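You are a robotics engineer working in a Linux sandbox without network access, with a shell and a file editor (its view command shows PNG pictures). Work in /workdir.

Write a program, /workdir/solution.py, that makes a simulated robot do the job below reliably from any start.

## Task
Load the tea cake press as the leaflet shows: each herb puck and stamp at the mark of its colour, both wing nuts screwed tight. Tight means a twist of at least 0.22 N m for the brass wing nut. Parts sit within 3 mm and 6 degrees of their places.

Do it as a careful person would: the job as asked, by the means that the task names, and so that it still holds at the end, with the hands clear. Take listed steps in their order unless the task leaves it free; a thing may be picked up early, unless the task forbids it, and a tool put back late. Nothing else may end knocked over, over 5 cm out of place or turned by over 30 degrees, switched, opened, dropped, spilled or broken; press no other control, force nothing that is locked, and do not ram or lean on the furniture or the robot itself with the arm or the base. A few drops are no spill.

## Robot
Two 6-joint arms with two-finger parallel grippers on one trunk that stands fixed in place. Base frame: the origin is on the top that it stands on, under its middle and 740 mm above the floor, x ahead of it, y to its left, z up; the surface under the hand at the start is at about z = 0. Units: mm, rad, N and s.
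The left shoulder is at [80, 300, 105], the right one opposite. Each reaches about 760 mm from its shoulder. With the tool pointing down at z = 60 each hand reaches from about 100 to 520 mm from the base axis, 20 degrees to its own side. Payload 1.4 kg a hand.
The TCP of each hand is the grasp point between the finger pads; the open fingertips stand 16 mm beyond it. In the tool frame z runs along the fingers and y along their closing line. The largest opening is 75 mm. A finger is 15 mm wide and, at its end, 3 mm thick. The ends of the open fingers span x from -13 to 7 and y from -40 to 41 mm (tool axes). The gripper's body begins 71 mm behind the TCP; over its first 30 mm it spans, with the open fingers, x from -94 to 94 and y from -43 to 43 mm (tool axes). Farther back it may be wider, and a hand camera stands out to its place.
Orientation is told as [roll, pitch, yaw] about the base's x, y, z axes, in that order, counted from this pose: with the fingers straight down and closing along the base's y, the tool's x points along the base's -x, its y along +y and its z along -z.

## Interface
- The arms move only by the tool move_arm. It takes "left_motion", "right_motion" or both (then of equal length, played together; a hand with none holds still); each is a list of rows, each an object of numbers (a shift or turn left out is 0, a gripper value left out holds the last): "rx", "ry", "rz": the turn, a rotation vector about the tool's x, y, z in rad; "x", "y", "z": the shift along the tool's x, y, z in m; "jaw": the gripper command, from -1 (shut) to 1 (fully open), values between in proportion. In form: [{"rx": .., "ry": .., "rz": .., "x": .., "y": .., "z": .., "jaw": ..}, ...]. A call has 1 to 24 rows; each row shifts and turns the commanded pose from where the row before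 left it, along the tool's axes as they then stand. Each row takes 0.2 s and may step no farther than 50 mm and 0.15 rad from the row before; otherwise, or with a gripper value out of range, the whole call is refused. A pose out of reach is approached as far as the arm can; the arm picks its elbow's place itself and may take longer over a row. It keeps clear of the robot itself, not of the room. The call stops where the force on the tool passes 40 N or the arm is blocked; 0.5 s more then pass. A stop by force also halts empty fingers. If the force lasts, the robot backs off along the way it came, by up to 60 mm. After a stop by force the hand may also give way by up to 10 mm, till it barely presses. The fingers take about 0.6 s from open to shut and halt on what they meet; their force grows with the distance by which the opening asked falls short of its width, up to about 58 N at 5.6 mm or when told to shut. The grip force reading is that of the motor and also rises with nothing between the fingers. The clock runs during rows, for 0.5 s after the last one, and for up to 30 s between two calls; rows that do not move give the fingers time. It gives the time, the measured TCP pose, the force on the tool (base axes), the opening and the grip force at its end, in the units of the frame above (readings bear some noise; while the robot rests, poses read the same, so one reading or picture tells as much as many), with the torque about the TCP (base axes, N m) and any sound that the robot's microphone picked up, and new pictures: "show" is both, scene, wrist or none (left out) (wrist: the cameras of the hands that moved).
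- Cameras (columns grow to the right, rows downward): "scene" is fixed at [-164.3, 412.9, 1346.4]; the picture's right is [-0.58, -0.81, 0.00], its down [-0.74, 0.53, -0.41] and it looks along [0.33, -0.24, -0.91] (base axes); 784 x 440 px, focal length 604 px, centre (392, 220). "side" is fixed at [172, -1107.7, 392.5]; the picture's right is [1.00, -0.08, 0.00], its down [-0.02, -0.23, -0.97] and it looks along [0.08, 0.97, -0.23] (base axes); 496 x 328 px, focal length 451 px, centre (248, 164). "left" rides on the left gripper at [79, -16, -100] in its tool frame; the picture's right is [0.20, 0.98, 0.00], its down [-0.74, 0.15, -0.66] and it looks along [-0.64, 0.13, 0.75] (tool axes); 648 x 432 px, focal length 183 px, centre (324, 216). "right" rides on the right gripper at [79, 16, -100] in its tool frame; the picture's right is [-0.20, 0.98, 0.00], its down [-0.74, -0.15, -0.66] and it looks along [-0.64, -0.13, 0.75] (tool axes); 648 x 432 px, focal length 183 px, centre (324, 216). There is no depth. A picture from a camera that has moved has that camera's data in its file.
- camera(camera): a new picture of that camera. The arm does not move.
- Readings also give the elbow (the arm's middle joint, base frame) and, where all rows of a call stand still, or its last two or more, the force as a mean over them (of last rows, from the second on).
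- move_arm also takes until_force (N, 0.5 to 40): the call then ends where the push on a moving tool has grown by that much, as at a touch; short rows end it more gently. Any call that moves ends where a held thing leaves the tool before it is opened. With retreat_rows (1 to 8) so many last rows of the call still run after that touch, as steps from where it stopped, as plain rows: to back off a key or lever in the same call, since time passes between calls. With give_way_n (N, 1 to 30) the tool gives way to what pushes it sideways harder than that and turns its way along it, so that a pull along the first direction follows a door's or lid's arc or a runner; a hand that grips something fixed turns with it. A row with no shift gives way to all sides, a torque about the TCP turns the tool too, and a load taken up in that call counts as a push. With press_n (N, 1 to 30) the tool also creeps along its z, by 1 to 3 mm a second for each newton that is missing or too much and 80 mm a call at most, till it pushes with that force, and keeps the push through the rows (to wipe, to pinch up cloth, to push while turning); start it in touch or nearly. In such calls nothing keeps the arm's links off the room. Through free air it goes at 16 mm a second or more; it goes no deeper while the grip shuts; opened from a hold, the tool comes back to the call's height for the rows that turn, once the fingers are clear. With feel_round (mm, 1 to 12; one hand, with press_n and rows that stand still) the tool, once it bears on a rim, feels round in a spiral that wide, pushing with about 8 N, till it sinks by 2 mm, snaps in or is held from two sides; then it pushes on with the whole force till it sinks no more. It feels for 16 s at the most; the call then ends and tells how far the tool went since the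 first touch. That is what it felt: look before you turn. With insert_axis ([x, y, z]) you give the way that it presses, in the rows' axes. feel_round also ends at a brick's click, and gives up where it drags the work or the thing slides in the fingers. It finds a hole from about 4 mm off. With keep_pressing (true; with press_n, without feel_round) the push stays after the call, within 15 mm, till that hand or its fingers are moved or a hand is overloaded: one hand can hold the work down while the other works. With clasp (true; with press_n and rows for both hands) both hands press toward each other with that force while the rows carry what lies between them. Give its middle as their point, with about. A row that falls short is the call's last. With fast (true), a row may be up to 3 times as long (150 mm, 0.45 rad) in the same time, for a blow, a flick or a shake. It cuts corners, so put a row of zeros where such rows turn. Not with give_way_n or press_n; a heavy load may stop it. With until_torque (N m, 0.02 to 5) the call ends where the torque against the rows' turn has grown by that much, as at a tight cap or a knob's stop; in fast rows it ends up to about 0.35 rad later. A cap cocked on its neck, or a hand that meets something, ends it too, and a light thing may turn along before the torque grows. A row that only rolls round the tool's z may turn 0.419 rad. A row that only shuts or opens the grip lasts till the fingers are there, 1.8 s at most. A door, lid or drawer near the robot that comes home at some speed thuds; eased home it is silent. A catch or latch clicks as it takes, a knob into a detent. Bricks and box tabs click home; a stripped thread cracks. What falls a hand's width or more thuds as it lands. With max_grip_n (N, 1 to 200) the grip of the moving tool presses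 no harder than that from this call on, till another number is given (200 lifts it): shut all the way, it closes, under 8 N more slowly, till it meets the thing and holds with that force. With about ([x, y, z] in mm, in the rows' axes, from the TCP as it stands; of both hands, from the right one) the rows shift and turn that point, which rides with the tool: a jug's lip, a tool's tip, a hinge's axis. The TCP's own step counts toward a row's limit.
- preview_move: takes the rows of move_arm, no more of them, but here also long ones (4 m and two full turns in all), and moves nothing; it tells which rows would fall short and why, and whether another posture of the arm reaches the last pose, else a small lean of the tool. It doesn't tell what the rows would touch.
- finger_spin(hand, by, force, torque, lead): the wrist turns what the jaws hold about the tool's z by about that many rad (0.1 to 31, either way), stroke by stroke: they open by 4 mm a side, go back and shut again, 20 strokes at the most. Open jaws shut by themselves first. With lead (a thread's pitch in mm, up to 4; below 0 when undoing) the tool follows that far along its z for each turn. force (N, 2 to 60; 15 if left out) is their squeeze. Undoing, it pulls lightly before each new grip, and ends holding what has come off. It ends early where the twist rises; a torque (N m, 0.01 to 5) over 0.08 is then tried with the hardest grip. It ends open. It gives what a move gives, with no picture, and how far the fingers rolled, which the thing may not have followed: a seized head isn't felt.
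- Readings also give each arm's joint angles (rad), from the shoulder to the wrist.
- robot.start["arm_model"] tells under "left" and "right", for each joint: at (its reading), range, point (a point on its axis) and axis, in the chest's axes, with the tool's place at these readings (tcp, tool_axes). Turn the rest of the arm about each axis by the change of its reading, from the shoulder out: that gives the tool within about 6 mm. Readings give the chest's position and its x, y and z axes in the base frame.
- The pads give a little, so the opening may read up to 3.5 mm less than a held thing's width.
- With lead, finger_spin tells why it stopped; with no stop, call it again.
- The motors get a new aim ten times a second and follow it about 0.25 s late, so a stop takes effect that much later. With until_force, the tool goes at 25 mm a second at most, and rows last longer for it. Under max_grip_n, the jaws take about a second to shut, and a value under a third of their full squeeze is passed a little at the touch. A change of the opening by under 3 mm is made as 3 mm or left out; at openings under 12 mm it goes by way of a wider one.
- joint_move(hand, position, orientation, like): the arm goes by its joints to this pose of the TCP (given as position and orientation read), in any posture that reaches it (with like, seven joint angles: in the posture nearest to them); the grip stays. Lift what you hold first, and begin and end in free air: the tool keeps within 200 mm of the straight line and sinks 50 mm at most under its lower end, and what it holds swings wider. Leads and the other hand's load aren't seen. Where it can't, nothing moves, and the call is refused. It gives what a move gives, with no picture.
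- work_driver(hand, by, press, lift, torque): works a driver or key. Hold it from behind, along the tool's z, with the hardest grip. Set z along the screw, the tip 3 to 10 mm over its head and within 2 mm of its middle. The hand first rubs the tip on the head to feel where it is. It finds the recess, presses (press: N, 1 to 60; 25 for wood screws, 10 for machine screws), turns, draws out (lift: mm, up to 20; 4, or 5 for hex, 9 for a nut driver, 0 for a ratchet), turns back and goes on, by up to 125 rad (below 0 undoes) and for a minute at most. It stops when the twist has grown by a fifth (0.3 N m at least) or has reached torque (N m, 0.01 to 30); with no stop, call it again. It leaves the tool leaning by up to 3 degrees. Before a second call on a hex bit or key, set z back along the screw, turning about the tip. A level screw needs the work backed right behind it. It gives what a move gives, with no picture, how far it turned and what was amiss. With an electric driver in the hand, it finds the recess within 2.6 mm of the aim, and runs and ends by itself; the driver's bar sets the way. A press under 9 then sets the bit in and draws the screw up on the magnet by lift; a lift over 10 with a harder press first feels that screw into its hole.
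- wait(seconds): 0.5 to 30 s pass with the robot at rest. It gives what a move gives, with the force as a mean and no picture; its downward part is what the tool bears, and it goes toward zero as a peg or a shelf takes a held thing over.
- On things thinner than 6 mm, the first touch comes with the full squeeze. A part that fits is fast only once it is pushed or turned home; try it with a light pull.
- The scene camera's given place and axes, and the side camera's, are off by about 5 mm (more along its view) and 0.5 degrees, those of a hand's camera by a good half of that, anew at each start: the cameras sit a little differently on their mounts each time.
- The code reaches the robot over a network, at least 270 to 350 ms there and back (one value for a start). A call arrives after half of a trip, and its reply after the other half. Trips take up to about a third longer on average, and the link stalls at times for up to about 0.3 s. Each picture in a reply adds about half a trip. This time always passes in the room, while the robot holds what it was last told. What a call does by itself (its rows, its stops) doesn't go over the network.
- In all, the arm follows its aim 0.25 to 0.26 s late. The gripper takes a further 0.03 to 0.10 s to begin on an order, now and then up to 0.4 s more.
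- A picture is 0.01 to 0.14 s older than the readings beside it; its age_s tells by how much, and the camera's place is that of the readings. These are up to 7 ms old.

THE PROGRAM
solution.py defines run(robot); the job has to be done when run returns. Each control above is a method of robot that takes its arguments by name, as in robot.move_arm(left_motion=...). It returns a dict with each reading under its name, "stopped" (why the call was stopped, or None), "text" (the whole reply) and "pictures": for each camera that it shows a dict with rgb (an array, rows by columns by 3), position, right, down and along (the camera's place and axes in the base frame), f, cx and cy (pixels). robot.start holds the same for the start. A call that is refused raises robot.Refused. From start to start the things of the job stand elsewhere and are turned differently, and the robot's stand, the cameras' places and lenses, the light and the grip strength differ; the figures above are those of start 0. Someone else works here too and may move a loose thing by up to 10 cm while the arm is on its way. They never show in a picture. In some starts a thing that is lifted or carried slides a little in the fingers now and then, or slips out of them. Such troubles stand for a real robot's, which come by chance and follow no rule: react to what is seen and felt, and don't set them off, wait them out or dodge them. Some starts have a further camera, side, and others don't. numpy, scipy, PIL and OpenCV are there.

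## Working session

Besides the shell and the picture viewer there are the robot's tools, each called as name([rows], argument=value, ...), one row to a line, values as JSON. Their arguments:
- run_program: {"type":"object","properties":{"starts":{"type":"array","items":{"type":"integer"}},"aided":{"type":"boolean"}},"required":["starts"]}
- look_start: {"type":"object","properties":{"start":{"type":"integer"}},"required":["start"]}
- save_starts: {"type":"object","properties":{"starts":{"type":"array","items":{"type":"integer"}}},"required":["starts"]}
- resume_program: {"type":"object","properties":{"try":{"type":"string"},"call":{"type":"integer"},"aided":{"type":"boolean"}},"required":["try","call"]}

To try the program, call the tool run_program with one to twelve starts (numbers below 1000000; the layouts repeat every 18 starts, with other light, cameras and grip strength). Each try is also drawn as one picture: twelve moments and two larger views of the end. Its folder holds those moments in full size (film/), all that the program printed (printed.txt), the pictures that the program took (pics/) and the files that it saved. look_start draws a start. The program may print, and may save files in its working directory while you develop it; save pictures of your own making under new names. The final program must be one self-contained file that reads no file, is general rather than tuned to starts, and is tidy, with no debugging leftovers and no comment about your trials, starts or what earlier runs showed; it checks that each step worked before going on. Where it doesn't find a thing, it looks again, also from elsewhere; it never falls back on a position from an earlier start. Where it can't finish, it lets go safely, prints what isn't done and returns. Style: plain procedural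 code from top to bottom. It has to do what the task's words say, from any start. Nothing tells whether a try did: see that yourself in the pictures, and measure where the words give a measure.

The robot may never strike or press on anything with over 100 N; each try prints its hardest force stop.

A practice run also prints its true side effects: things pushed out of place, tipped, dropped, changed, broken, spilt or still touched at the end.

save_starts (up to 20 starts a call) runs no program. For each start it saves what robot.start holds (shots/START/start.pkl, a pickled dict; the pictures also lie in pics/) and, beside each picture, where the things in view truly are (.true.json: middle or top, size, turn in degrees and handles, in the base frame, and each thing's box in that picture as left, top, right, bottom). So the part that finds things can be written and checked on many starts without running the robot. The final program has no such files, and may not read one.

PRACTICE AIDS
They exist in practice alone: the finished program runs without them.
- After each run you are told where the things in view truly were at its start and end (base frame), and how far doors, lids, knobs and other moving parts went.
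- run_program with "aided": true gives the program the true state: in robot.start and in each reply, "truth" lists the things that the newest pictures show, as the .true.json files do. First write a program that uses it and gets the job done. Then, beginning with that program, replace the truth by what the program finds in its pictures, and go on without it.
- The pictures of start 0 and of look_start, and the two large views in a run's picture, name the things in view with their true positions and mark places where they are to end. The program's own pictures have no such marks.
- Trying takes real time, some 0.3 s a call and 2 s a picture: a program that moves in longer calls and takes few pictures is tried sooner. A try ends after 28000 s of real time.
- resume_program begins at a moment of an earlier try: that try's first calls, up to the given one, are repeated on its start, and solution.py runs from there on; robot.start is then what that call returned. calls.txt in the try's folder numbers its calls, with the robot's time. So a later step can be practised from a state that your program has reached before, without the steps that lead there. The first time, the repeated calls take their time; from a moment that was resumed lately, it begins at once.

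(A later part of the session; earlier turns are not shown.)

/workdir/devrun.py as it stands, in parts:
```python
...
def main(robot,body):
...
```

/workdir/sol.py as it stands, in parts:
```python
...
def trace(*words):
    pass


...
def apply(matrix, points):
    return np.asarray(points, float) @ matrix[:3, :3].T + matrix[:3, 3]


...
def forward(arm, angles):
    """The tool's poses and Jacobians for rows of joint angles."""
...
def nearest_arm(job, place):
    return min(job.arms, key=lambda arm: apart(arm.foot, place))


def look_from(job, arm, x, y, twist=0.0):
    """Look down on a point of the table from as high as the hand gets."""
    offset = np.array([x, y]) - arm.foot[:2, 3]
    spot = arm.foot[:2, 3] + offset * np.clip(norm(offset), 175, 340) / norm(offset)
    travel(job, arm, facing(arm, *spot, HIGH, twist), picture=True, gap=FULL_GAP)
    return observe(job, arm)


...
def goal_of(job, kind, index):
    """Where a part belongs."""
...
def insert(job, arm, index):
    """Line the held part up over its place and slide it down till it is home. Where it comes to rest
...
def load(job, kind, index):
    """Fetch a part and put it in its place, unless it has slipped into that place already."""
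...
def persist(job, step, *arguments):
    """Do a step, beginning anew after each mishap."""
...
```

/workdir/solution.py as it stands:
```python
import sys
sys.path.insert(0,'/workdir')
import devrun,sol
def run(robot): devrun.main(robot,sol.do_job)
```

```bash
cd /workdir && grep -v "preview" runs/040_start316/trace.txt | awk '$1>=84 && $1<=103' | grep -v "part " | cut -c1-160; cat t_crop.py; python t_crop.py 040_start312:109 040_start312:110 040_start316:96 040_start316:105
```

```text
84 > move_arm left 3  [228.6 177.4 110.5] F [0.2 0.2 -0.3] Mz 0.00 gap 34.90 0.00 
84 landmark bed 0.68 0.60 1.49 [0.4 -0.4 0.6 | -0.0 0.0 0.0]
84 sits stamp 0.47 0.55 [0.2 -0.2 -1.3 | 0.2 0.0 -0.0]
84 STEP placing stamp 2 189.40
85 plans 2.16
86 > move_arm right 17  [299.8 -221.6 87.7] F [0.4 0.2 1.3] Mz -0.05 gap 46.00 0.00 
86 landmark board 0.98 0.50 2.28 [-1.2 0.1 -2.8 | -0.0 0.6 -0.3]
87 > move_arm right 2  [301.2 -217.3 65.4] F [-0.2 -0.6 1.5] Mz -0.02 gap 46.00 0.00 
87 landmark board 0.98 0.45 1.77 [0.5 1.0 -0.3 | 0.0 -0.0 0.1]
88 > move_arm right 2  [303.3 -214.7 43.7] F [1.2 -0.6 1.4] Mz 0.02 gap 46.00 0.20 
89 > move_arm right 1  [303.1 -215.4 42.7] F [-0.9 -0.1 0.2] Mz 0.01 gap 46.00 0.00 
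90 > move_arm right 1 {'max_grip_n': 40} [302.9 -215.8 42.3] F [0.6 -0.6 0.1] Mz 0.03 gap 26.00 37.30 
90 gripped stamp 26.00 [0.1 -0.4 0.8 | 0.2 0.2 0.0]
91 > move_arm right 2  [301.5 -216.6 60.7] F [-0.8 0.7 -2.9] Mz 0.01 gap 26.00 37.10 
92 > move_arm left 18  [193.6 465.4 171.0] F [-1.2 -1.7 -1.5] Mz -0.03 gap 34.90 0.00 
93 > move_arm right 22  [276.7 173.2 106.8] F [0.3 1.2 -0.4] Mz 0.00 gap 26.00 37.30 
93 landmark bed 0.81 0.42 6.80 [-1.2 4.6 3.3 | 0.9 1.0 -0.1]
93 held stamp 0.36 0.36 0.64 [0.2 -0.2 -0.0 | 0.0 0.1 -0.0]
93 slid stamp 0.43 [-2.2 0.1 2.4 | 0.0 2.2 0.0]
93 ERR [0.3 -1.8 24.1 | 7.5 -3.0 0.4]
94 > move_arm right 2  [278.8 178.1 97.6] F [1.1 3.5 0.1] Mz 0.02 gap 26.00 37.20 
94 landmark bed 0.88 0.45 4.67 [0.3 0.7 0.5 | -0.1 -0.1 -0.1]
94 held stamp 0.41 0.33 0.57 [0.7 0.1 -0.2 | 0.1 -0.1 0.0]
94 slid stamp 0.55 [-0.6 -0.3 -0.2 | 0.1 4.7 0.0]
94 ERR [2.6 3.8 14.5 | 8.8 -3.4 0.2]
95 > move_arm right 2  [278.5 179.1 100.7] F [-1.7 -2.6 -1.7] Mz -0.01 gap 26.00 37.20 
95 landmark bed 0.89 0.46 0.45 [-0.2 0.3 -0.3 | 0.1 0.0 0.0]
95 held stamp 0.46 0.37 0.65 [0.2 0.0 -0.0 | 0.1 -0.2 0.0]
95 slid stamp 0.57 [-0.7 -0.0 -0.2 | 0.2 4.6 0.0]
95 ERR [1.1 4.9 18.3 | 8.9 -2.7 -0.3]
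96 > move_arm right 2  [278.3 177.2 96.8] F [1.6 3.8 -0.6] Mz 0.00 gap 26.00 37.50 
96 landmark bed 0.88 0.45 0.80 [-0.3 0.1 0.6 | 0.1 0.1 0.0]
96 held stamp 0.37 0.37 0.57 [0.6 0.0 -0.2 | 0.1 -0.4 0.0]
96 slid stamp 0.53 [-0.5 -0.1 -0.3 | 0.2 4.6 0.0]
96 ERR [0.5 2.7 13.6 | 8.7 2.1 0.1]
97 > move_arm right 4 {'until_force': 12} [277.2 177.8 91.6] F [-0.5 -1.9 -1.1] Mz 0.00 gap 26.00 37.50 stopped in row 4 (right hand): the force on the tool cha
97 landmark bed 0.79 0.47 0.48 [-0.3 0.0 -0.5 | -0.0 0.0 0.1]
97 held stamp 0.26 0.32 0.41 [-0.3 -0.1 0.1 | 0.1 0.5 -0.0]
97 slid stamp 0.27 [-0.8 -0.1 0.1 | 0.1 1.4 -0.0]
97 ERR [1.5 2.1 9.1 | 7.2 -1.4 0.3]
97 inserted 2.60 9.12 [0.0 0.0 0.0]
98 > move_arm right 2  [278.5 179.1 95.7] F [-0.5 -0.9 -1.3] Mz 0.00 gap 26.00 37.00 
98 landmark bed 0.79 0.44 2.06 [-0.9 0.6 0.5 | 0.1 -0.1 0.0]
98 held stamp 0.39 0.32 0.51 [-0.3 -0.2 0.1 | 0.1 0.3 -0.1]
98 slid stamp 0.39 [-0.5 -0.2 0.1 | 0.1 0.8 -0.1]
98 ERR [2.9 2.7 12.9 | 7.0 -2.0 -0.1]
99 > move_arm right 2  [278.8 179.9 95.9] F [0.1 -2.3 -1.5] Mz -0.04 gap 26.00 37.50 
99 landmark bed 0.84 0.44 2.26 [-0.7 0.2 -0.1 | 0.1 0.0 0.2]
99 held stamp 0.38 0.32 0.53 [-0.3 -0.2 0.0 | 0.1 0.2 -0.0]
99 slid stamp 0.36 [-0.5 -0.2 0.0 | 0.1 0.9 -0.0]
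99 ERR [3.8 3.3 13.3 | 6.6 -2.2 -0.0]
100 > move_arm right 2  [278.5 179.2 96.6] F [-0.7 -1.1 -1.8] Mz -0.01 gap 26.00 37.50 
100 landmark bed 0.81 0.45 1.24 [0.2 0.2 0.8 | 0.1 -0.1 0.0]
100 held stamp 0.41 0.32 0.57 [-0.3 -0.2 0.1 | 0.1 0.2 0.0]
100 slid stamp 0.40 [-0.8 -0.2 0.2 | 0.1 1.6 -0.1]
100 ERR [3.1 2.7 14.1 | 6.5 -2.1 0.0]
101 > move_arm right 4 {'until_force': 20} [278.3 178.8 88.8] F [-2.1 -0.9 14.1] Mz -0.02 gap 26.00 37.50 
101 landmark bed 0.81 0.44 7.59 [0.8 -0.6 -3.0 | -0.2 0.2 -0.2]
101 held stamp 0.31 0.32 0.41 [-0.1 -0.2 0.0 | 0.1 0.1 0.0]
101 slid stamp 0.24 [-0.2 0.0 0.9 | -0.1 -5.2 0.0]
101 ERR [2.5 2.9 9.0 | 7.2 -3.0 0.3]
101 inserted 2.96 9.00 [2.1 -0.3 -2.9]
102 > move_arm right 2  [279.2 178.9 89.8] F [-3.8 -4.2 7.8] Mz 0.01 gap 26.00 37.70 
102 landmark bed 0.83 0.43 1.82 [0.6 -0.2 0.1 | 0.1 -0.0 -0.1]
102 held stamp 0.21 0.32 0.42 [0.4 0.4 0.1 | -0.0 0.1 -0.0]
102 slid stamp 0.25 [-1.5 0.1 1.2 | -0.1 -0.0 -0.0]
102 ERR [2.1 2.9 9.2 | 6.3 -1.8 0.1]
103 > move_arm right 2  [280.0 178.9 91.1] F [-2.1 0.7 7.6] Mz 0.00 gap 26.00 37.00 
103 landmark bed 0.78 0.43 0.87 [0.2 0.4 1.0 | 0.2 -0.0 -0.1]
103 held stamp 0.22 0.32 0.41 [-0.4 -0.1 0.2 | 0.1 0.3 0.0]
103 slid stamp 0.21 [-0.9 0.1 1.0 | -0.1 -4.5 -0.0]
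103 ERR [2.1 3.0 9.5 | 6.2 -1.0 0.1]
"""t_crop.py run:call ... ; crops with the overlay as believed BEFORE the picture (b) or after (default)"""
import sys,pickle,cv2,sol
from sol import *
from dev import *
tiles=[]; logs={}
for a in sys.argv[1:]:
    run,n,*f=a.split(':'); n=int(n)
    if run not in logs: logs[run]={r['call'][0]:r for r in pickle.load(open(f'runs/{run}/log.pkl','rb'))}
    by=logs[run]; r=dict(by[n]); r['pictures']={k:dict(q,rgb=cv2.imdecode(q['rgb'],1)) for k,q in r['pictures'].items()}
    job=pickle.loads(by[n if 'b' in f else n+1]['job']); job.reply=r
    if 'b' in f: note(job,r)
    arm=[a for a in job.arms if a.hand in r['pictures']][0]
    v=hand_view(job,arm); rgb=r['pictures'][arm.hand]['rgb']; z=5
    im=np.uint8(np.clip((rgb/255)**0.75*300,0,255))
    im=overlay(job,v,im,z) if 'n' not in f else cv2.resize(im[:,:,::-1],None,fx=z,fy=z,interpolation=cv2.INTER_CUBIC)
    c=project(v,apply(inv(mount_of(job,arm)),[[0,0,16]]))[0]*z
    x,y=int(c[0]),int(c[1]); t=im[max(y-190,0):y+170,x-180:x+180].copy()
    t=cv2.resize(t,(360,360)); cv2.putText(t,a[-9:],(5,20),0,.6,(0,255,255),2); tiles.append(t)
while len(tiles)%4: tiles.append(tiles[0]*0)
cv2.imwrite('v/a.png',np.vstack([np.hstack(tiles[i:i+4]) for i in range(0,len(tiles),4)]))
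```

View /workdir/v/a.png

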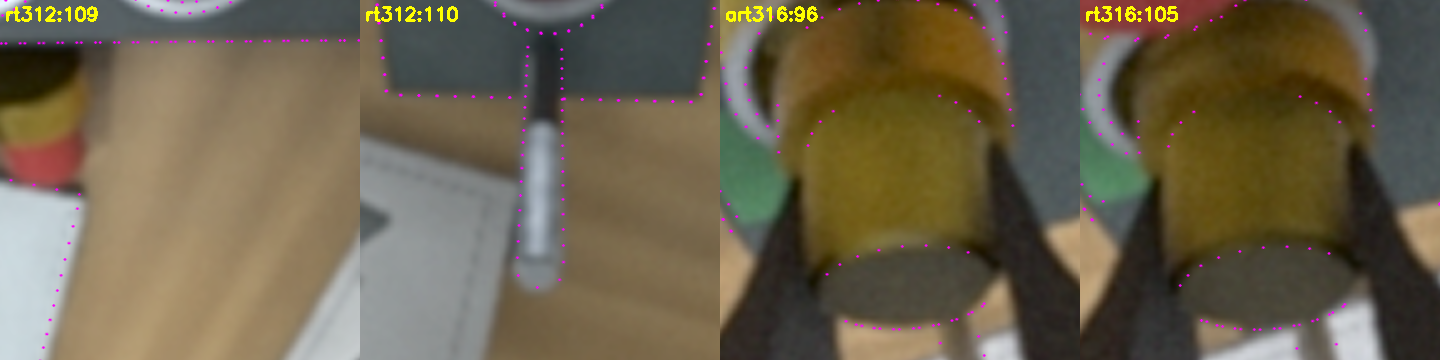

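```bash
cd /workdir && cat > x_sits.py <<'P'
import sys
sys.path.insert(0,'/workdir')
import devrun,sol
from sol import *
def probe(job,kind,index,truth):
    goal=goal_of(job,kind,index); arm=nearest_arm(job,goal)
    for twist in (-0.8,0.8):
        try: look_from(job,arm,*goal[:2,3],twist); sol.trace('PROBE',kind,index,truth,arm.hand)
        except Mishap as m: print('probe',m)
def body(job):
    persist(job,survey)
    for kind, count in (("ring", 3), ("puck", 3), ("stamp", 3), ("beam", 1), ("collar", 2)):
        for index in range(count):
            probe(job,kind,index,0)
            persist(job,load,kind,index)
            probe(job,kind,index,1)
    for index in range(2):
        probe(job,'nut',index,0)
        persist(job,load,'nut',index)
        persist(job,clear_hands)
        probe(job,'nut',index,1)
def run(robot): devrun.main(robot,body)
P
cp x_sits.py solution.py
grep -h " sits " runs/03[3-9]_*/trace.txt runs/040*/trace.txt | python -c "
import sys,collections,numpy as np
d=collections.defaultdict(list)
for l in sys.stdin:
    w=l.split(); d[w[2]].append(float(w[3]))
for k,v in d.items(): print(k,len(v),np.sort(v)[:14],np.median(v))
"
python - <<'P'
import pickle,sol,numpy as np
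from sol import *
L=pickle.load(open('runs/040_start316/log.pkl','rb'))
job=pickle.loads(L[5]['job']); arm=job.arms[0]
for e in np.arange(0,0.8,0.05):
    a=np.array([0,1.0,e,0.5,1.57,0]); T,J=forward(arm,a); 
    # wrist point
    turned=(a-arm.at)[:,None,None]; jo=np.eye(4)+np.sin(turned)*arm.twists+(1-np.cos(turned))*(arm.twists@arm.twists)
    F=jo[0]@jo[1]@jo[2]; print(round(e,2),round(norm((apply(F,arm.points[3])-apply(jo[0],arm.points[1]))[[0,2]]),1),end='; ')
P
```

```text
ring 161 [0.31 0.4  0.44 0.44 0.44 0.45 0.46 0.46 0.47 0.49 0.51 0.52 0.52 0.52] 0.67
puck 159 [0.86 0.87 0.87 0.88 0.88 0.9  0.9  0.9  0.9  0.9  0.9  0.91 0.91 0.91] 0.95
stamp 161 [0.23 0.31 0.33 0.35 0.39 0.39 0.4  0.4  0.4  0.41 0.41 0.42 0.44 0.44] 0.58
beam 56 [0.32 0.48 0.49 0.5  0.5  0.51 0.51 0.51 0.53 0.53 0.53 0.55 0.56 0.56] 0.6
collar 106 [0.38 0.4  0.43 0.43 0.47 0.48 0.48 0.5  0.51 0.51 0.51 0.52 0.52 0.52] 0.64
0.0 512.6; 0.05 514.0; 0.1 515.1; 0.15 515.8; 0.2 516.2; 0.25 516.3; 0.3 516.1; 0.35 515.5; 0.4 514.7; 0.45 513.5; 0.5 512.0; 0.55 510.1; 0.6 508.0; 0.65 505.5; 0.7 502.7; 0.75 499.6; 
```

run_program(starts=[312,1,20,39,58,115,134,153])

```text
start 312: the program ran to its end; ended at 831 s after 286 calls; force stops 0; side effects: none; picture: runs/041_start312/film.png
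truly, at the start (base frame, mm): press bed middle [271.0, 82.0, 59.0], turned -161.0 degrees; mould ring middle [181.0, 495.0, 25.0], turned -90.0 degrees; hawthorn puck middle [252.0, 329.0, 16.0], turned -90.0 degrees; red stamp middle [283.0, -155.0, 27.0], turned -87.0 degrees; mould ring middle [176.0, 431.0, 25.0], turned -113.0 degrees; chrysanthemum puck middle [252.0, 495.0, 16.0], turned -90.0 degrees; yellow stamp middle [305.0, -209.0, 27.0], turned 86.0 degrees; mould ring middle [181.0, 329.0, 25.0], turned -90.0 degrees; mint puck middle [252.0, 412.0, 16.0], turned -90.0 degrees; green stamp middle [262.0, -84.0, 27.0], turned 23.0 degrees; press beam middle [314.0, 412.0, 15.0], turned -90.0 degrees; black collar middle [191.0, -132.0, 15.0], turned -87.0 degrees; black collar middle [250.0, -274.0, 15.0], turned -18.0 degrees; brass wing nut middle [188.0, -69.0, 20.0], turned -177.0 degrees; brass wing nut middle [198.0, -249.0, 20.0], turned -177.0 degrees; mould board middle [241.0, 412.0, 6.0], turned -90.0 degrees
truly, at the end (base frame, mm): press bed middle [271.0, 82.0, 59.0], turned -161.0 degrees; mould ring middle [219.0, 64.0, 35.0], turned -127.0 degrees; hawthorn puck middle [322.0, 101.0, 32.0], turned -79.0 degrees; red stamp middle [322.0, 100.0, 59.0], turned 5.0 degrees; mould ring middle [271.0, 82.0, 35.0], turned 66.0 degrees; chrysanthemum puck middle [270.0, 83.0, 32.0], turned 180.0 degrees; yellow stamp middle [270.0, 83.0, 59.0], turned -133.0 degrees; mould ring middle [322.0, 100.0, 35.0], turned 123.0 degrees; mint puck middle [220.0, 64.0, 32.0], turned -165.0 degrees; green stamp middle [219.0, 64.0, 59.0], turned 124.0 degrees; press beam middle [272.0, 82.0, 85.0], turned -161.0 degrees; black collar middle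 [367.0, 115.0, 99.0], turned -56.0 degrees; black collar middle [175.0, 49.0, 99.0], turned -20.0 degrees; brass wing nut middle [174.0, 49.0, 126.0], turned 69.0 degrees; brass wing nut middle [367.0, 114.0, 127.0], turned -52.0 degrees; stamp board middle [233.0, -157.0, 6.0], turned -87.0 degrees
Mishap at 379 s: the stamp slipped out of the fingers.
Mishap at 460 s: the stamp slipped out of the fingers.
calls 286 pics 171 real 829 s cpu 60 clock 830.5

start 1: the program ran to its end; ended at 704 s after 257 calls; force stops 0; side effects: none; picture: runs/041_start1/film.png
truly, at the start (base frame, mm): press bed middle [317.0, 130.0, 59.0], turned -160.0 degrees; mould ring middle [298.0, 506.0, 25.0], turned -114.0 degrees; hawthorn puck middle [304.0, 339.0, 16.0], turned 67.0 degrees; red stamp middle [366.0, -141.0, 27.0], turned 35.0 degrees; mould ring middle [265.0, 430.0, 25.0], turned -114.0 degrees; chrysanthemum puck middle [363.0, 477.0, 16.0], turned -114.0 degrees; yellow stamp middle [398.0, -237.0, 27.0], turned -37.0 degrees; mould ring middle [231.0, 354.0, 25.0], turned -114.0 degrees; mint puck middle [330.0, 402.0, 16.0], turned -114.0 degrees; green stamp middle [366.0, -80.0, 27.0], turned -145.0 degrees; press beam middle [386.0, 376.0, 15.0], turned -114.0 degrees; black collar middle [220.0, -98.0, 15.0], turned 153.0 degrees; black collar middle [313.0, -162.0, 15.0], turned 63.0 degrees; brass wing nut middle [276.0, -81.0, 20.0], turned 73.0 degrees; brass wing nut middle [327.0, -228.0, 20.0], turned 169.0 degrees; mould board middle [320.0, 406.0, 6.0], turned -114.0 degrees
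truly, at the end (base frame, mm): press bed middle [317.0, 130.0, 59.0], turned -160.0 degrees; mould ring middle [318.0, 131.0, 35.0], turned 78.0 degrees; hawthorn puck middle [368.0, 148.0, 32.0], turned 73.0 degrees; red stamp middle [368.0, 149.0, 59.0], turned 109.0 degrees; mould ring middle [368.0, 149.0, 35.0], turned 117.0 degrees; chrysanthemum puck middle [318.0, 132.0, 32.0], turned -176.0 degrees; yellow stamp middle [318.0, 131.0, 59.0], turned 4.0 degrees; mould ring middle [267.0, 112.0, 35.0], turned -115.0 degrees; mint puck middle [268.0, 113.0, 32.0], turned -172.0 degrees; green stamp middle [267.0, 113.0, 59.0], turned -125.0 degrees; press beam middle [317.0, 130.0, 85.0], turned -160.0 degrees; black collar middle [413.0, 165.0, 99.0], turned 131.0 degrees; black collar middle [222.0, 96.0, 99.0], turned 65.0 degrees; brass wing nut middle [221.0, 96.0, 126.0], turned 70.0 degrees; brass wing nut middle [413.0, 165.0, 127.0], turned -50.0 degrees; stamp board middle [316.0, -165.0, 6.0], turned -78.0 degrees
calls 257 pics 165 real 723 s cpu 42 clock 703.6

start 20: the program ran to its end; ended at 738 s after 293 calls; force stops 0; side effects: none; picture: runs/041_start20/film.png
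truly, at the start (base frame, mm): press bed middle [257.0, 182.0, 59.0], turned 135.0 degrees; mould ring middle [242.0, 566.0, 25.0], turned 9.0 degrees; hawthorn puck middle [318.0, 437.0, 16.0], turned -169.0 degrees; red stamp middle [319.0, -144.0, 27.0], turned -20.0 degrees; mould ring middle [236.0, 495.0, 25.0], turned -83.0 degrees; chrysanthemum puck middle [296.0, 586.0, 16.0], turned -83.0 degrees; yellow stamp middle [338.0, -222.0, 27.0], turned -95.0 degrees; mould ring middle [246.0, 412.0, 25.0], turned -83.0 degrees; mint puck middle [314.0, 513.0, 16.0], turned -34.0 degrees; green stamp middle [364.0, -67.0, 27.0], turned 142.0 degrees; press beam middle [368.0, 511.0, 15.0], turned -83.0 degrees; black collar middle [292.0, -92.0, 15.0], turned 70.0 degrees; black collar middle [209.0, -164.0, 15.0], turned 155.0 degrees; brass wing nut middle [263.0, -44.0, 20.0], turned 175.0 degrees; brass wing nut middle [264.0, -235.0, 20.0], turned 39.0 degrees; mould board middle [296.0, 502.0, 6.0], turned -83.0 degrees
truly, at the end (base frame, mm): press bed middle [257.0, 182.0, 59.0], turned 135.0 degrees; mould ring middle [219.0, 220.0, 35.0], turned -91.0 degrees; hawthorn puck middle [295.0, 142.0, 32.0], turned 117.0 degrees; red stamp middle [295.0, 143.0, 59.0], turned -3.0 degrees; mould ring middle [258.0, 181.0, 35.0], turned -55.0 degrees; yellow stamp middle [258.0, 182.0, 59.0], turned 30.0 degrees; mould ring middle [295.0, 143.0, 35.0], turned -40.0 degrees; mint puck middle [219.0, 219.0, 32.0], turned -97.0 degrees; green stamp middle [219.0, 219.0, 59.0], turned 45.0 degrees; press beam middle [257.0, 183.0, 85.0], turned 135.0 degrees; black collar middle [328.0, 109.0, 99.0], turned 106.0 degrees; black collar middle [185.0,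 253.0, 99.0], turned -86.0 degrees; brass wing nut middle [185.0, 254.0, 126.0], turned 125.0 degrees; brass wing nut middle [329.0, 109.0, 127.0], turned 36.0 degrees; mould board middle [296.0, 502.0, 6.0], turned -83.0 degrees; stamp board middle [295.0, -138.0, 6.0], turned -95.0 degrees
calls 293 pics 172 real 776 s cpu 46 clock 737.7

start 39: the program ran to its end; ended at 855 s after 334 calls; force stops 0; side effects: none; picture: runs/041_start39/film.png
truly, at the start (base frame, mm): press bed middle [279.0, 140.0, 59.0], turned -3.0 degrees; mould ring middle [234.0, 441.0, 25.0], turned -90.0 degrees; hawthorn puck middle [305.0, 275.0, 16.0], turned -90.0 degrees; red stamp middle [367.0, -192.0, 27.0], turned -95.0 degrees; mould ring middle [234.0, 358.0, 25.0], turned -90.0 degrees; chrysanthemum puck middle [307.0, 460.0, 16.0], turned 160.0 degrees; yellow stamp middle [311.0, -324.0, 27.0], turned 49.0 degrees; mould ring middle [234.0, 275.0, 25.0], turned -90.0 degrees; mint puck middle [307.0, 367.0, 16.0], turned 77.0 degrees; green stamp middle [341.0, -138.0, 27.0], turned -90.0 degrees; press beam middle [367.0, 358.0, 15.0], turned -90.0 degrees; black collar middle [277.0, -213.0, 15.0], turned -128.0 degrees; black collar middle [404.0, -239.0, 7.0], turned 180.0 degrees; brass wing nut middle [283.0, -105.0, 20.0], turned 150.0 degrees; brass wing nut middle [236.0, -307.0, 20.0], turned 102.0 degrees; mould board middle [294.0, 358.0, 6.0], turned -90.0 degrees
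truly, at the end (base frame, mm): press bed middle [279.0, 140.0, 59.0], turned -3.0 degrees; mould ring middle [334.0, 137.0, 35.0], turned -125.0 degrees; hawthorn puck middle [226.0, 143.0, 32.0], turned -127.0 degrees; red stamp middle [226.0, 144.0, 59.0], turned -67.0 degrees; mould ring middle [279.0, 140.0, 35.0], turned -157.0 degrees; chrysanthemum puck middle [279.0, 141.0, 32.0], turned 48.0 degrees; yellow stamp middle [280.0, 140.0, 59.0], turned 127.0 degrees; mould ring middle [225.0, 143.0, 35.0], turned -122.0 degrees; mint puck middle [333.0, 138.0, 32.0], turned 59.0 degrees; green stamp middle [334.0, 137.0, 59.0], turned -71.0 degrees; press beam middle [280.0, 140.0, 85.0], turned -3.0 degrees; black collar middle [177.0, 145.0, 99.0], turned -109.0 degrees; black collar middle [381.0, 134.0, 99.0], turned -116.0 degrees; brass wing nut middle [381.0, 135.0, 126.0], turned 49.0 degrees; brass wing nut middle [178.0, 146.0, 127.0], turned -72.0 degrees; mould board middle [294.0, 358.0, 6.0], turned -90.0 degrees
Mishap at 377 s: the stamp is not where or how it was.
Mishap at 537 s: the collar did not go in.
calls 334 pics 205 real 924 s cpu 71 clock 854.5

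start 58: the program ran to its end; ended at 709 s after 263 calls; force stops 0; side effects: none; picture: runs/041_start58/film.png
truly, at the start (base frame, mm): press bed middle [333.0, 181.0, 59.0], turned 79.0 degrees; mould ring middle [243.0, 550.0, 25.0], turned -74.0 degrees; hawthorn puck middle [357.0, 410.0, 16.0], turned -74.0 degrees; red stamp middle [346.0, -130.0, 27.0], turned -178.0 degrees; mould ring middle [267.0, 486.0, 25.0], turned -173.0 degrees; chrysanthemum puck middle [320.0, 544.0, 16.0], turned 98.0 degrees; yellow stamp middle [325.0, -227.0, 27.0], turned -31.0 degrees; mould ring middle [289.0, 390.0, 25.0], turned -74.0 degrees; mint puck middle [338.0, 480.0, 16.0], turned 72.0 degrees; green stamp middle [374.0, -58.0, 27.0], turned 7.0 degrees; press beam middle [393.0, 507.0, 15.0], turned -74.0 degrees; black collar middle [262.0, -127.0, 15.0], turned -91.0 degrees; black collar middle [274.0, -184.0, 15.0], turned -37.0 degrees; brass wing nut middle [282.0, -62.0, 20.0], turned -160.0 degrees; brass wing nut middle [226.0, -259.0, 20.0], turned 120.0 degrees; mould board middle [323.0, 487.0, 6.0], turned -74.0 degrees
truly, at the end (base frame, mm): press bed middle [333.0, 181.0, 59.0], turned 79.0 degrees; mould ring middle [343.0, 233.0, 35.0], turned 133.0 degrees; hawthorn puck middle [324.0, 128.0, 32.0], turned -66.0 degrees; red stamp middle [323.0, 127.0, 59.0], turned 176.0 degrees; mould ring middle [333.0, 180.0, 35.0], turned -115.0 degrees; yellow stamp middle [333.0, 180.0, 59.0], turned 68.0 degrees; mould ring middle [323.0, 128.0, 35.0], turned -73.0 degrees; green stamp middle [343.0, 233.0, 59.0], turned 75.0 degrees; press beam middle [333.0, 181.0, 85.0], turned 79.0 degrees; black collar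 middle [352.0, 281.0, 99.0], turned -31.0 degrees; black collar middle [315.0, 80.0, 99.0], turned -13.0 degrees; brass wing nut middle [314.0, 80.0, 127.0], turned 70.0 degrees; brass wing nut middle [352.0, 281.0, 126.0], turned -50.0 degrees; mould board middle [323.0, 487.0, 6.0], turned -74.0 degrees; press leaflet middle [579.0, 15.0, 133.0], turned -89.0 degrees; stamp board middle [301.0, -155.0, 6.0], turned -91.0 degrees
calls 263 pics 163 real 740 s cpu 42 clock 708.5

start 115: the program ran to its end; ended at 688 s after 261 calls; force stops 0; side effects: none; picture: runs/041_start115/film.png
truly, at the start (base frame, mm): press bed middle [311.0, 202.0, 59.0], turned 18.0 degrees; mould ring middle [236.0, 539.0, 25.0], turned -81.0 degrees; hawthorn puck middle [326.0, 357.0, 16.0], turned 52.0 degrees; red stamp middle [365.0, -97.0, 27.0], turned 67.0 degrees; mould ring middle [249.0, 457.0, 25.0], turned -81.0 degrees; chrysanthemum puck middle [298.0, 533.0, 16.0], turned -26.0 degrees; yellow stamp middle [376.0, -184.0, 27.0], turned -119.0 degrees; mould ring middle [263.0, 376.0, 25.0], turned -81.0 degrees; mint puck middle [320.0, 469.0, 16.0], turned -81.0 degrees; green stamp middle [369.0, -1.0, 27.0], turned -7.0 degrees; press beam middle [381.0, 479.0, 15.0], turned -81.0 degrees; black collar middle [263.0, -219.0, 7.0], turned 56.0 degrees; black collar middle [329.0, -39.0, 15.0], turned -94.0 degrees; brass wing nut middle [274.0, 4.0, 20.0], turned 90.0 degrees; brass wing nut middle [275.0, -138.0, 20.0], turned 2.0 degrees; mould board middle [309.0, 467.0, 6.0], turned -81.0 degrees
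truly, at the end (base frame, mm): press bed middle [311.0, 202.0, 59.0], turned 18.0 degrees; mould ring middle [363.0, 220.0, 35.0], turned -104.0 degrees; hawthorn puck middle [260.0, 187.0, 32.0], turned -73.0 degrees; red stamp middle [260.0, 187.0, 59.0], turned -15.0 degrees; mould ring middle [311.0, 202.0, 35.0], turned -138.0 degrees; yellow stamp middle [312.0, 202.0, 59.0], turned -28.0 degrees; mould ring middle [260.0, 186.0, 35.0], turned -131.0 degrees; mint puck middle [362.0, 219.0, 32.0], turned -97.0 degrees; green stamp middle [363.0, 220.0, 59.0], turned 1.0 degrees; press beam middle [310.0, 202.0, 85.0], turned -162.0 degrees; black collar middle [408.0, 234.0, 99.0], turned -132.0 degrees; black collar middle [214.0, 171.0, 99.0], turned -94.0 degrees; brass wing nut middle [408.0, 234.0, 126.0], turned 129.0 degrees; brass wing nut middle [214.0, 171.0, 127.0], turned -52.0 degrees; press leaflet middle [592.0, 38.0, 133.0], turned -84.0 degrees; mould board middle [309.0, 467.0, 6.0], turned -81.0 degrees
calls 261 pics 166 real 719 s cpu 42 clock 687.8

start 134: the program ran to its end; ended at 839 s after 313 calls; force stops 0; side effects: none; picture: runs/041_start134/film.png
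truly, at the start (base frame, mm): press bed middle [218.0, 80.0, 59.0], turned -25.0 degrees; mould ring middle [181.0, 445.0, 25.0], turned -90.0 degrees; hawthorn puck middle [246.0, 297.0, 16.0], turned 17.0 degrees; red stamp middle [271.0, -236.0, 27.0], turned -73.0 degrees; mould ring middle [179.0, 340.0, 25.0], turned -1.0 degrees; chrysanthemum puck middle [259.0, 429.0, 16.0], turned -37.0 degrees; yellow stamp middle [299.0, -317.0, 27.0], turned -86.0 degrees; mould ring middle [172.0, 255.0, 25.0], turned -56.0 degrees; mint puck middle [252.0, 362.0, 16.0], turned -90.0 degrees; green stamp middle [265.0, -142.0, 27.0], turned 82.0 degrees; press beam middle [314.0, 362.0, 15.0], turned -90.0 degrees; black collar middle [169.0, -218.0, 15.0], turned -9.0 degrees; black collar middle [278.0, -356.0, 15.0], turned 4.0 degrees; brass wing nut middle [176.0, -133.0, 20.0], turned 167.0 degrees; brass wing nut middle [207.0, -307.0, 20.0], turned -130.0 degrees; stamp board middle [243.0, -240.0, 6.0], turned -86.0 degrees
truly, at the end (base frame, mm): press bed middle [218.0, 80.0, 59.0], turned -25.0 degrees; mould ring middle [218.0, 80.0, 35.0], turned 155.0 degrees; hawthorn puck middle [169.0, 101.0, 32.0], turned -41.0 degrees; red stamp middle [169.0, 101.0, 59.0], turned -125.0 degrees; mould ring middle [169.0, 102.0, 35.0], turned -106.0 degrees; chrysanthemum puck middle [216.0, 80.0, 32.0], turned -124.0 degrees; yellow stamp middle [217.0, 80.0, 59.0], turned -113.0 degrees; mould ring middle [266.0, 57.0, 35.0], turned -94.0 degrees; mint puck middle [266.0, 57.0, 32.0], turned -129.0 degrees; green stamp middle [266.0, 57.0, 59.0], turned 117.0 degrees; press beam middle [217.0, 81.0, 85.0], turned 155.0 degrees; black collar middle [125.0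, 123.0, 99.0], turned 87.0 degrees; black collar middle [310.0, 37.0, 99.0], turned 125.0 degrees; brass wing nut middle [125.0, 123.0, 127.0], turned -94.0 degrees; brass wing nut middle [310.0, 37.0, 126.0], turned -94.0 degrees; press leaflet middle [501.0, -24.0, 133.0], turned -90.0 degrees
calls 313 pics 174 real 855 s cpu 52 clock 838.2

start 153: the program ran to its end; ended at 572 s after 187 calls; force stops 0; side effects: none; picture: runs/041_start153/film.png
truly, at the start (base frame, mm): press bed middle [240.0, 153.0, 59.0], turned 170.0 degrees; mould ring middle [224.0, 546.0, 25.0], turned -86.0 degrees; hawthorn puck middle [306.0, 385.0, 16.0], turned -86.0 degrees; red stamp middle [359.0, -113.0, 27.0], turned 178.0 degrees; mould ring middle [230.0, 463.0, 25.0], turned -86.0 degrees; chrysanthemum puck middle [295.0, 551.0, 16.0], turned -86.0 degrees; yellow stamp middle [328.0, -206.0, 27.0], turned -15.0 degrees; mould ring middle [235.0, 381.0, 25.0], turned -86.0 degrees; mint puck middle [283.0, 497.0, 16.0], turned -78.0 degrees; green stamp middle [317.0, -29.0, 27.0], turned -143.0 degrees; press beam middle [363.0, 472.0, 15.0], turned -86.0 degrees; black collar middle [207.0, -92.0, 15.0], turned 111.0 degrees; black collar middle [302.0, -94.0, 15.0], turned 79.0 degrees; brass wing nut middle [206.0, -10.0, 20.0], turned 159.0 degrees; brass wing nut middle [263.0, -207.0, 20.0], turned -173.0 degrees; mould board middle [290.0, 467.0, 6.0], turned -86.0 degrees
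truly, at the end (base frame, mm): press bed middle [240.0, 153.0, 59.0], turned 170.0 degrees; mould ring middle [187.0, 162.0, 35.0], turned -154.0 degrees; hawthorn puck middle [294.0, 143.0, 32.0], turned -115.0 degrees; red stamp middle [293.0, 144.0, 59.0], turned -140.0 degrees; mould ring middle [239.0, 153.0, 35.0], turned 76.0 degrees; chrysanthemum puck middle [240.0, 154.0, 32.0], turned -176.0 degrees; yellow stamp middle [239.0, 153.0, 59.0], turned 33.0 degrees; mould ring middle [293.0, 144.0, 35.0], turned 123.0 degrees; mint puck middle [187.0, 163.0, 32.0], turned -173.0 degrees; green stamp middle [236.0, 80.0, 17.0], turned -59.0 degrees; press beam middle [363.0, 472.0, 15.0], turned -86.0 degrees; black collar middle [207.0, -92.0, 15.0], turned 111.0 degrees; black collar middle [302.0, -94.0, 15.0], turned 79.0 degrees; brass wing nut middle [206.0, -10.0, 20.0], turned 159.0 degrees; brass wing nut middle [263.0, -207.0, 20.0], turned -173.0 degrees; mould board middle [290.0, 467.0, 6.0], turned -86.0 degrees
Mishap at 438 s: the stamp slipped out of the fingers.
Traceback (most recent call last):
  File "/workdir/sol.py", line 1872, in persist
    return step(job, *arguments)
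  File "/workdir/sol.py", line 1647, in load
    search(job, parts)
    ~~~~~~^^^^^^^^^^^^
  File "/workdir/sol.py", line 1253, in search
    raise Stuck(f"the {parts[0].role} was not found")
sol.Stuck: the stamp was not found
calls 187 pics 129 real 611 s cpu 64 clock 572.0
```

```bash
cd /workdir && ls && wc -l src/*.py && cat final.sh build.sh && cat dev_solution.py
```

```text
__pycache__
bed0.py
bed1.py
build.sh
cal1.py
dev.py
dev_solution.py
devrun.py
e1.py
e2.py
e3.py
ed.py
final.sh
fing.py
fit0.py
geo1.py
geo2.py
geo3.py
geo4.py
io_.py
keep_v1.py
kin.py
mont.py
pics
resume.txt
runs
shots
sol.py
solution.py
src
start0
t_att.py
t_beam.py
t_bedfit.py
t_bias.py
t_carry.py
t_crop.py
t_det.py
t_disc.py
t_disc2.py
t_fall.py
t_first.py
t_held.py
t_hole.py
t_idle.py
t_ins.py
t_lay.py
t_log.py
t_log2.py
t_log3.py
t_model.py
t_moved.py
t_nut.py
t_nut2.py
t_opt.py
t_pickz.py
t_plan.py
t_prev.py
t_probe.py
t_r2.py
t_reach.py
t_replay.py
t_su.py
t_turns.py
t_view.py
t_x.py
tr.py
tr.sh
v
x_drop.py
x_sits.py
  279 src/a_base.py
  292 src/b_vision.py
  201 src/c_arms.py
  223 src/d_look.py
  203 src/e_move.py
   55 src/f_survey.py
  238 src/g_grasp.py
  168 src/h_insert.py
  176 src/i_nuts.py
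   74 src/j_run.py
 1909 total
#!/bin/bash
cd /workdir; ./build.sh
python - <<'P'
import re
s=open('sol.py').read()
s=s.replace('def trace(*words):\n    pass\n\n\n','')
s=re.sub(r'\n *if fit\.quality > 0\.2:\n *trace\(.*','',s)
s=re.sub(r'\n *trace\(.*','',s)
assert not re.search(r'(?<!np\.)trace',s)
compile(s,'s','exec'); open('solution.py','w').write(s)
P
#!/bin/bash
cd /workdir; cat src/[a-z]_*.py > sol.py
import sys
sys.path.insert(0,'/workdir')
import devrun,sol
def run(robot): devrun.main(robot,sol.do_job)
```

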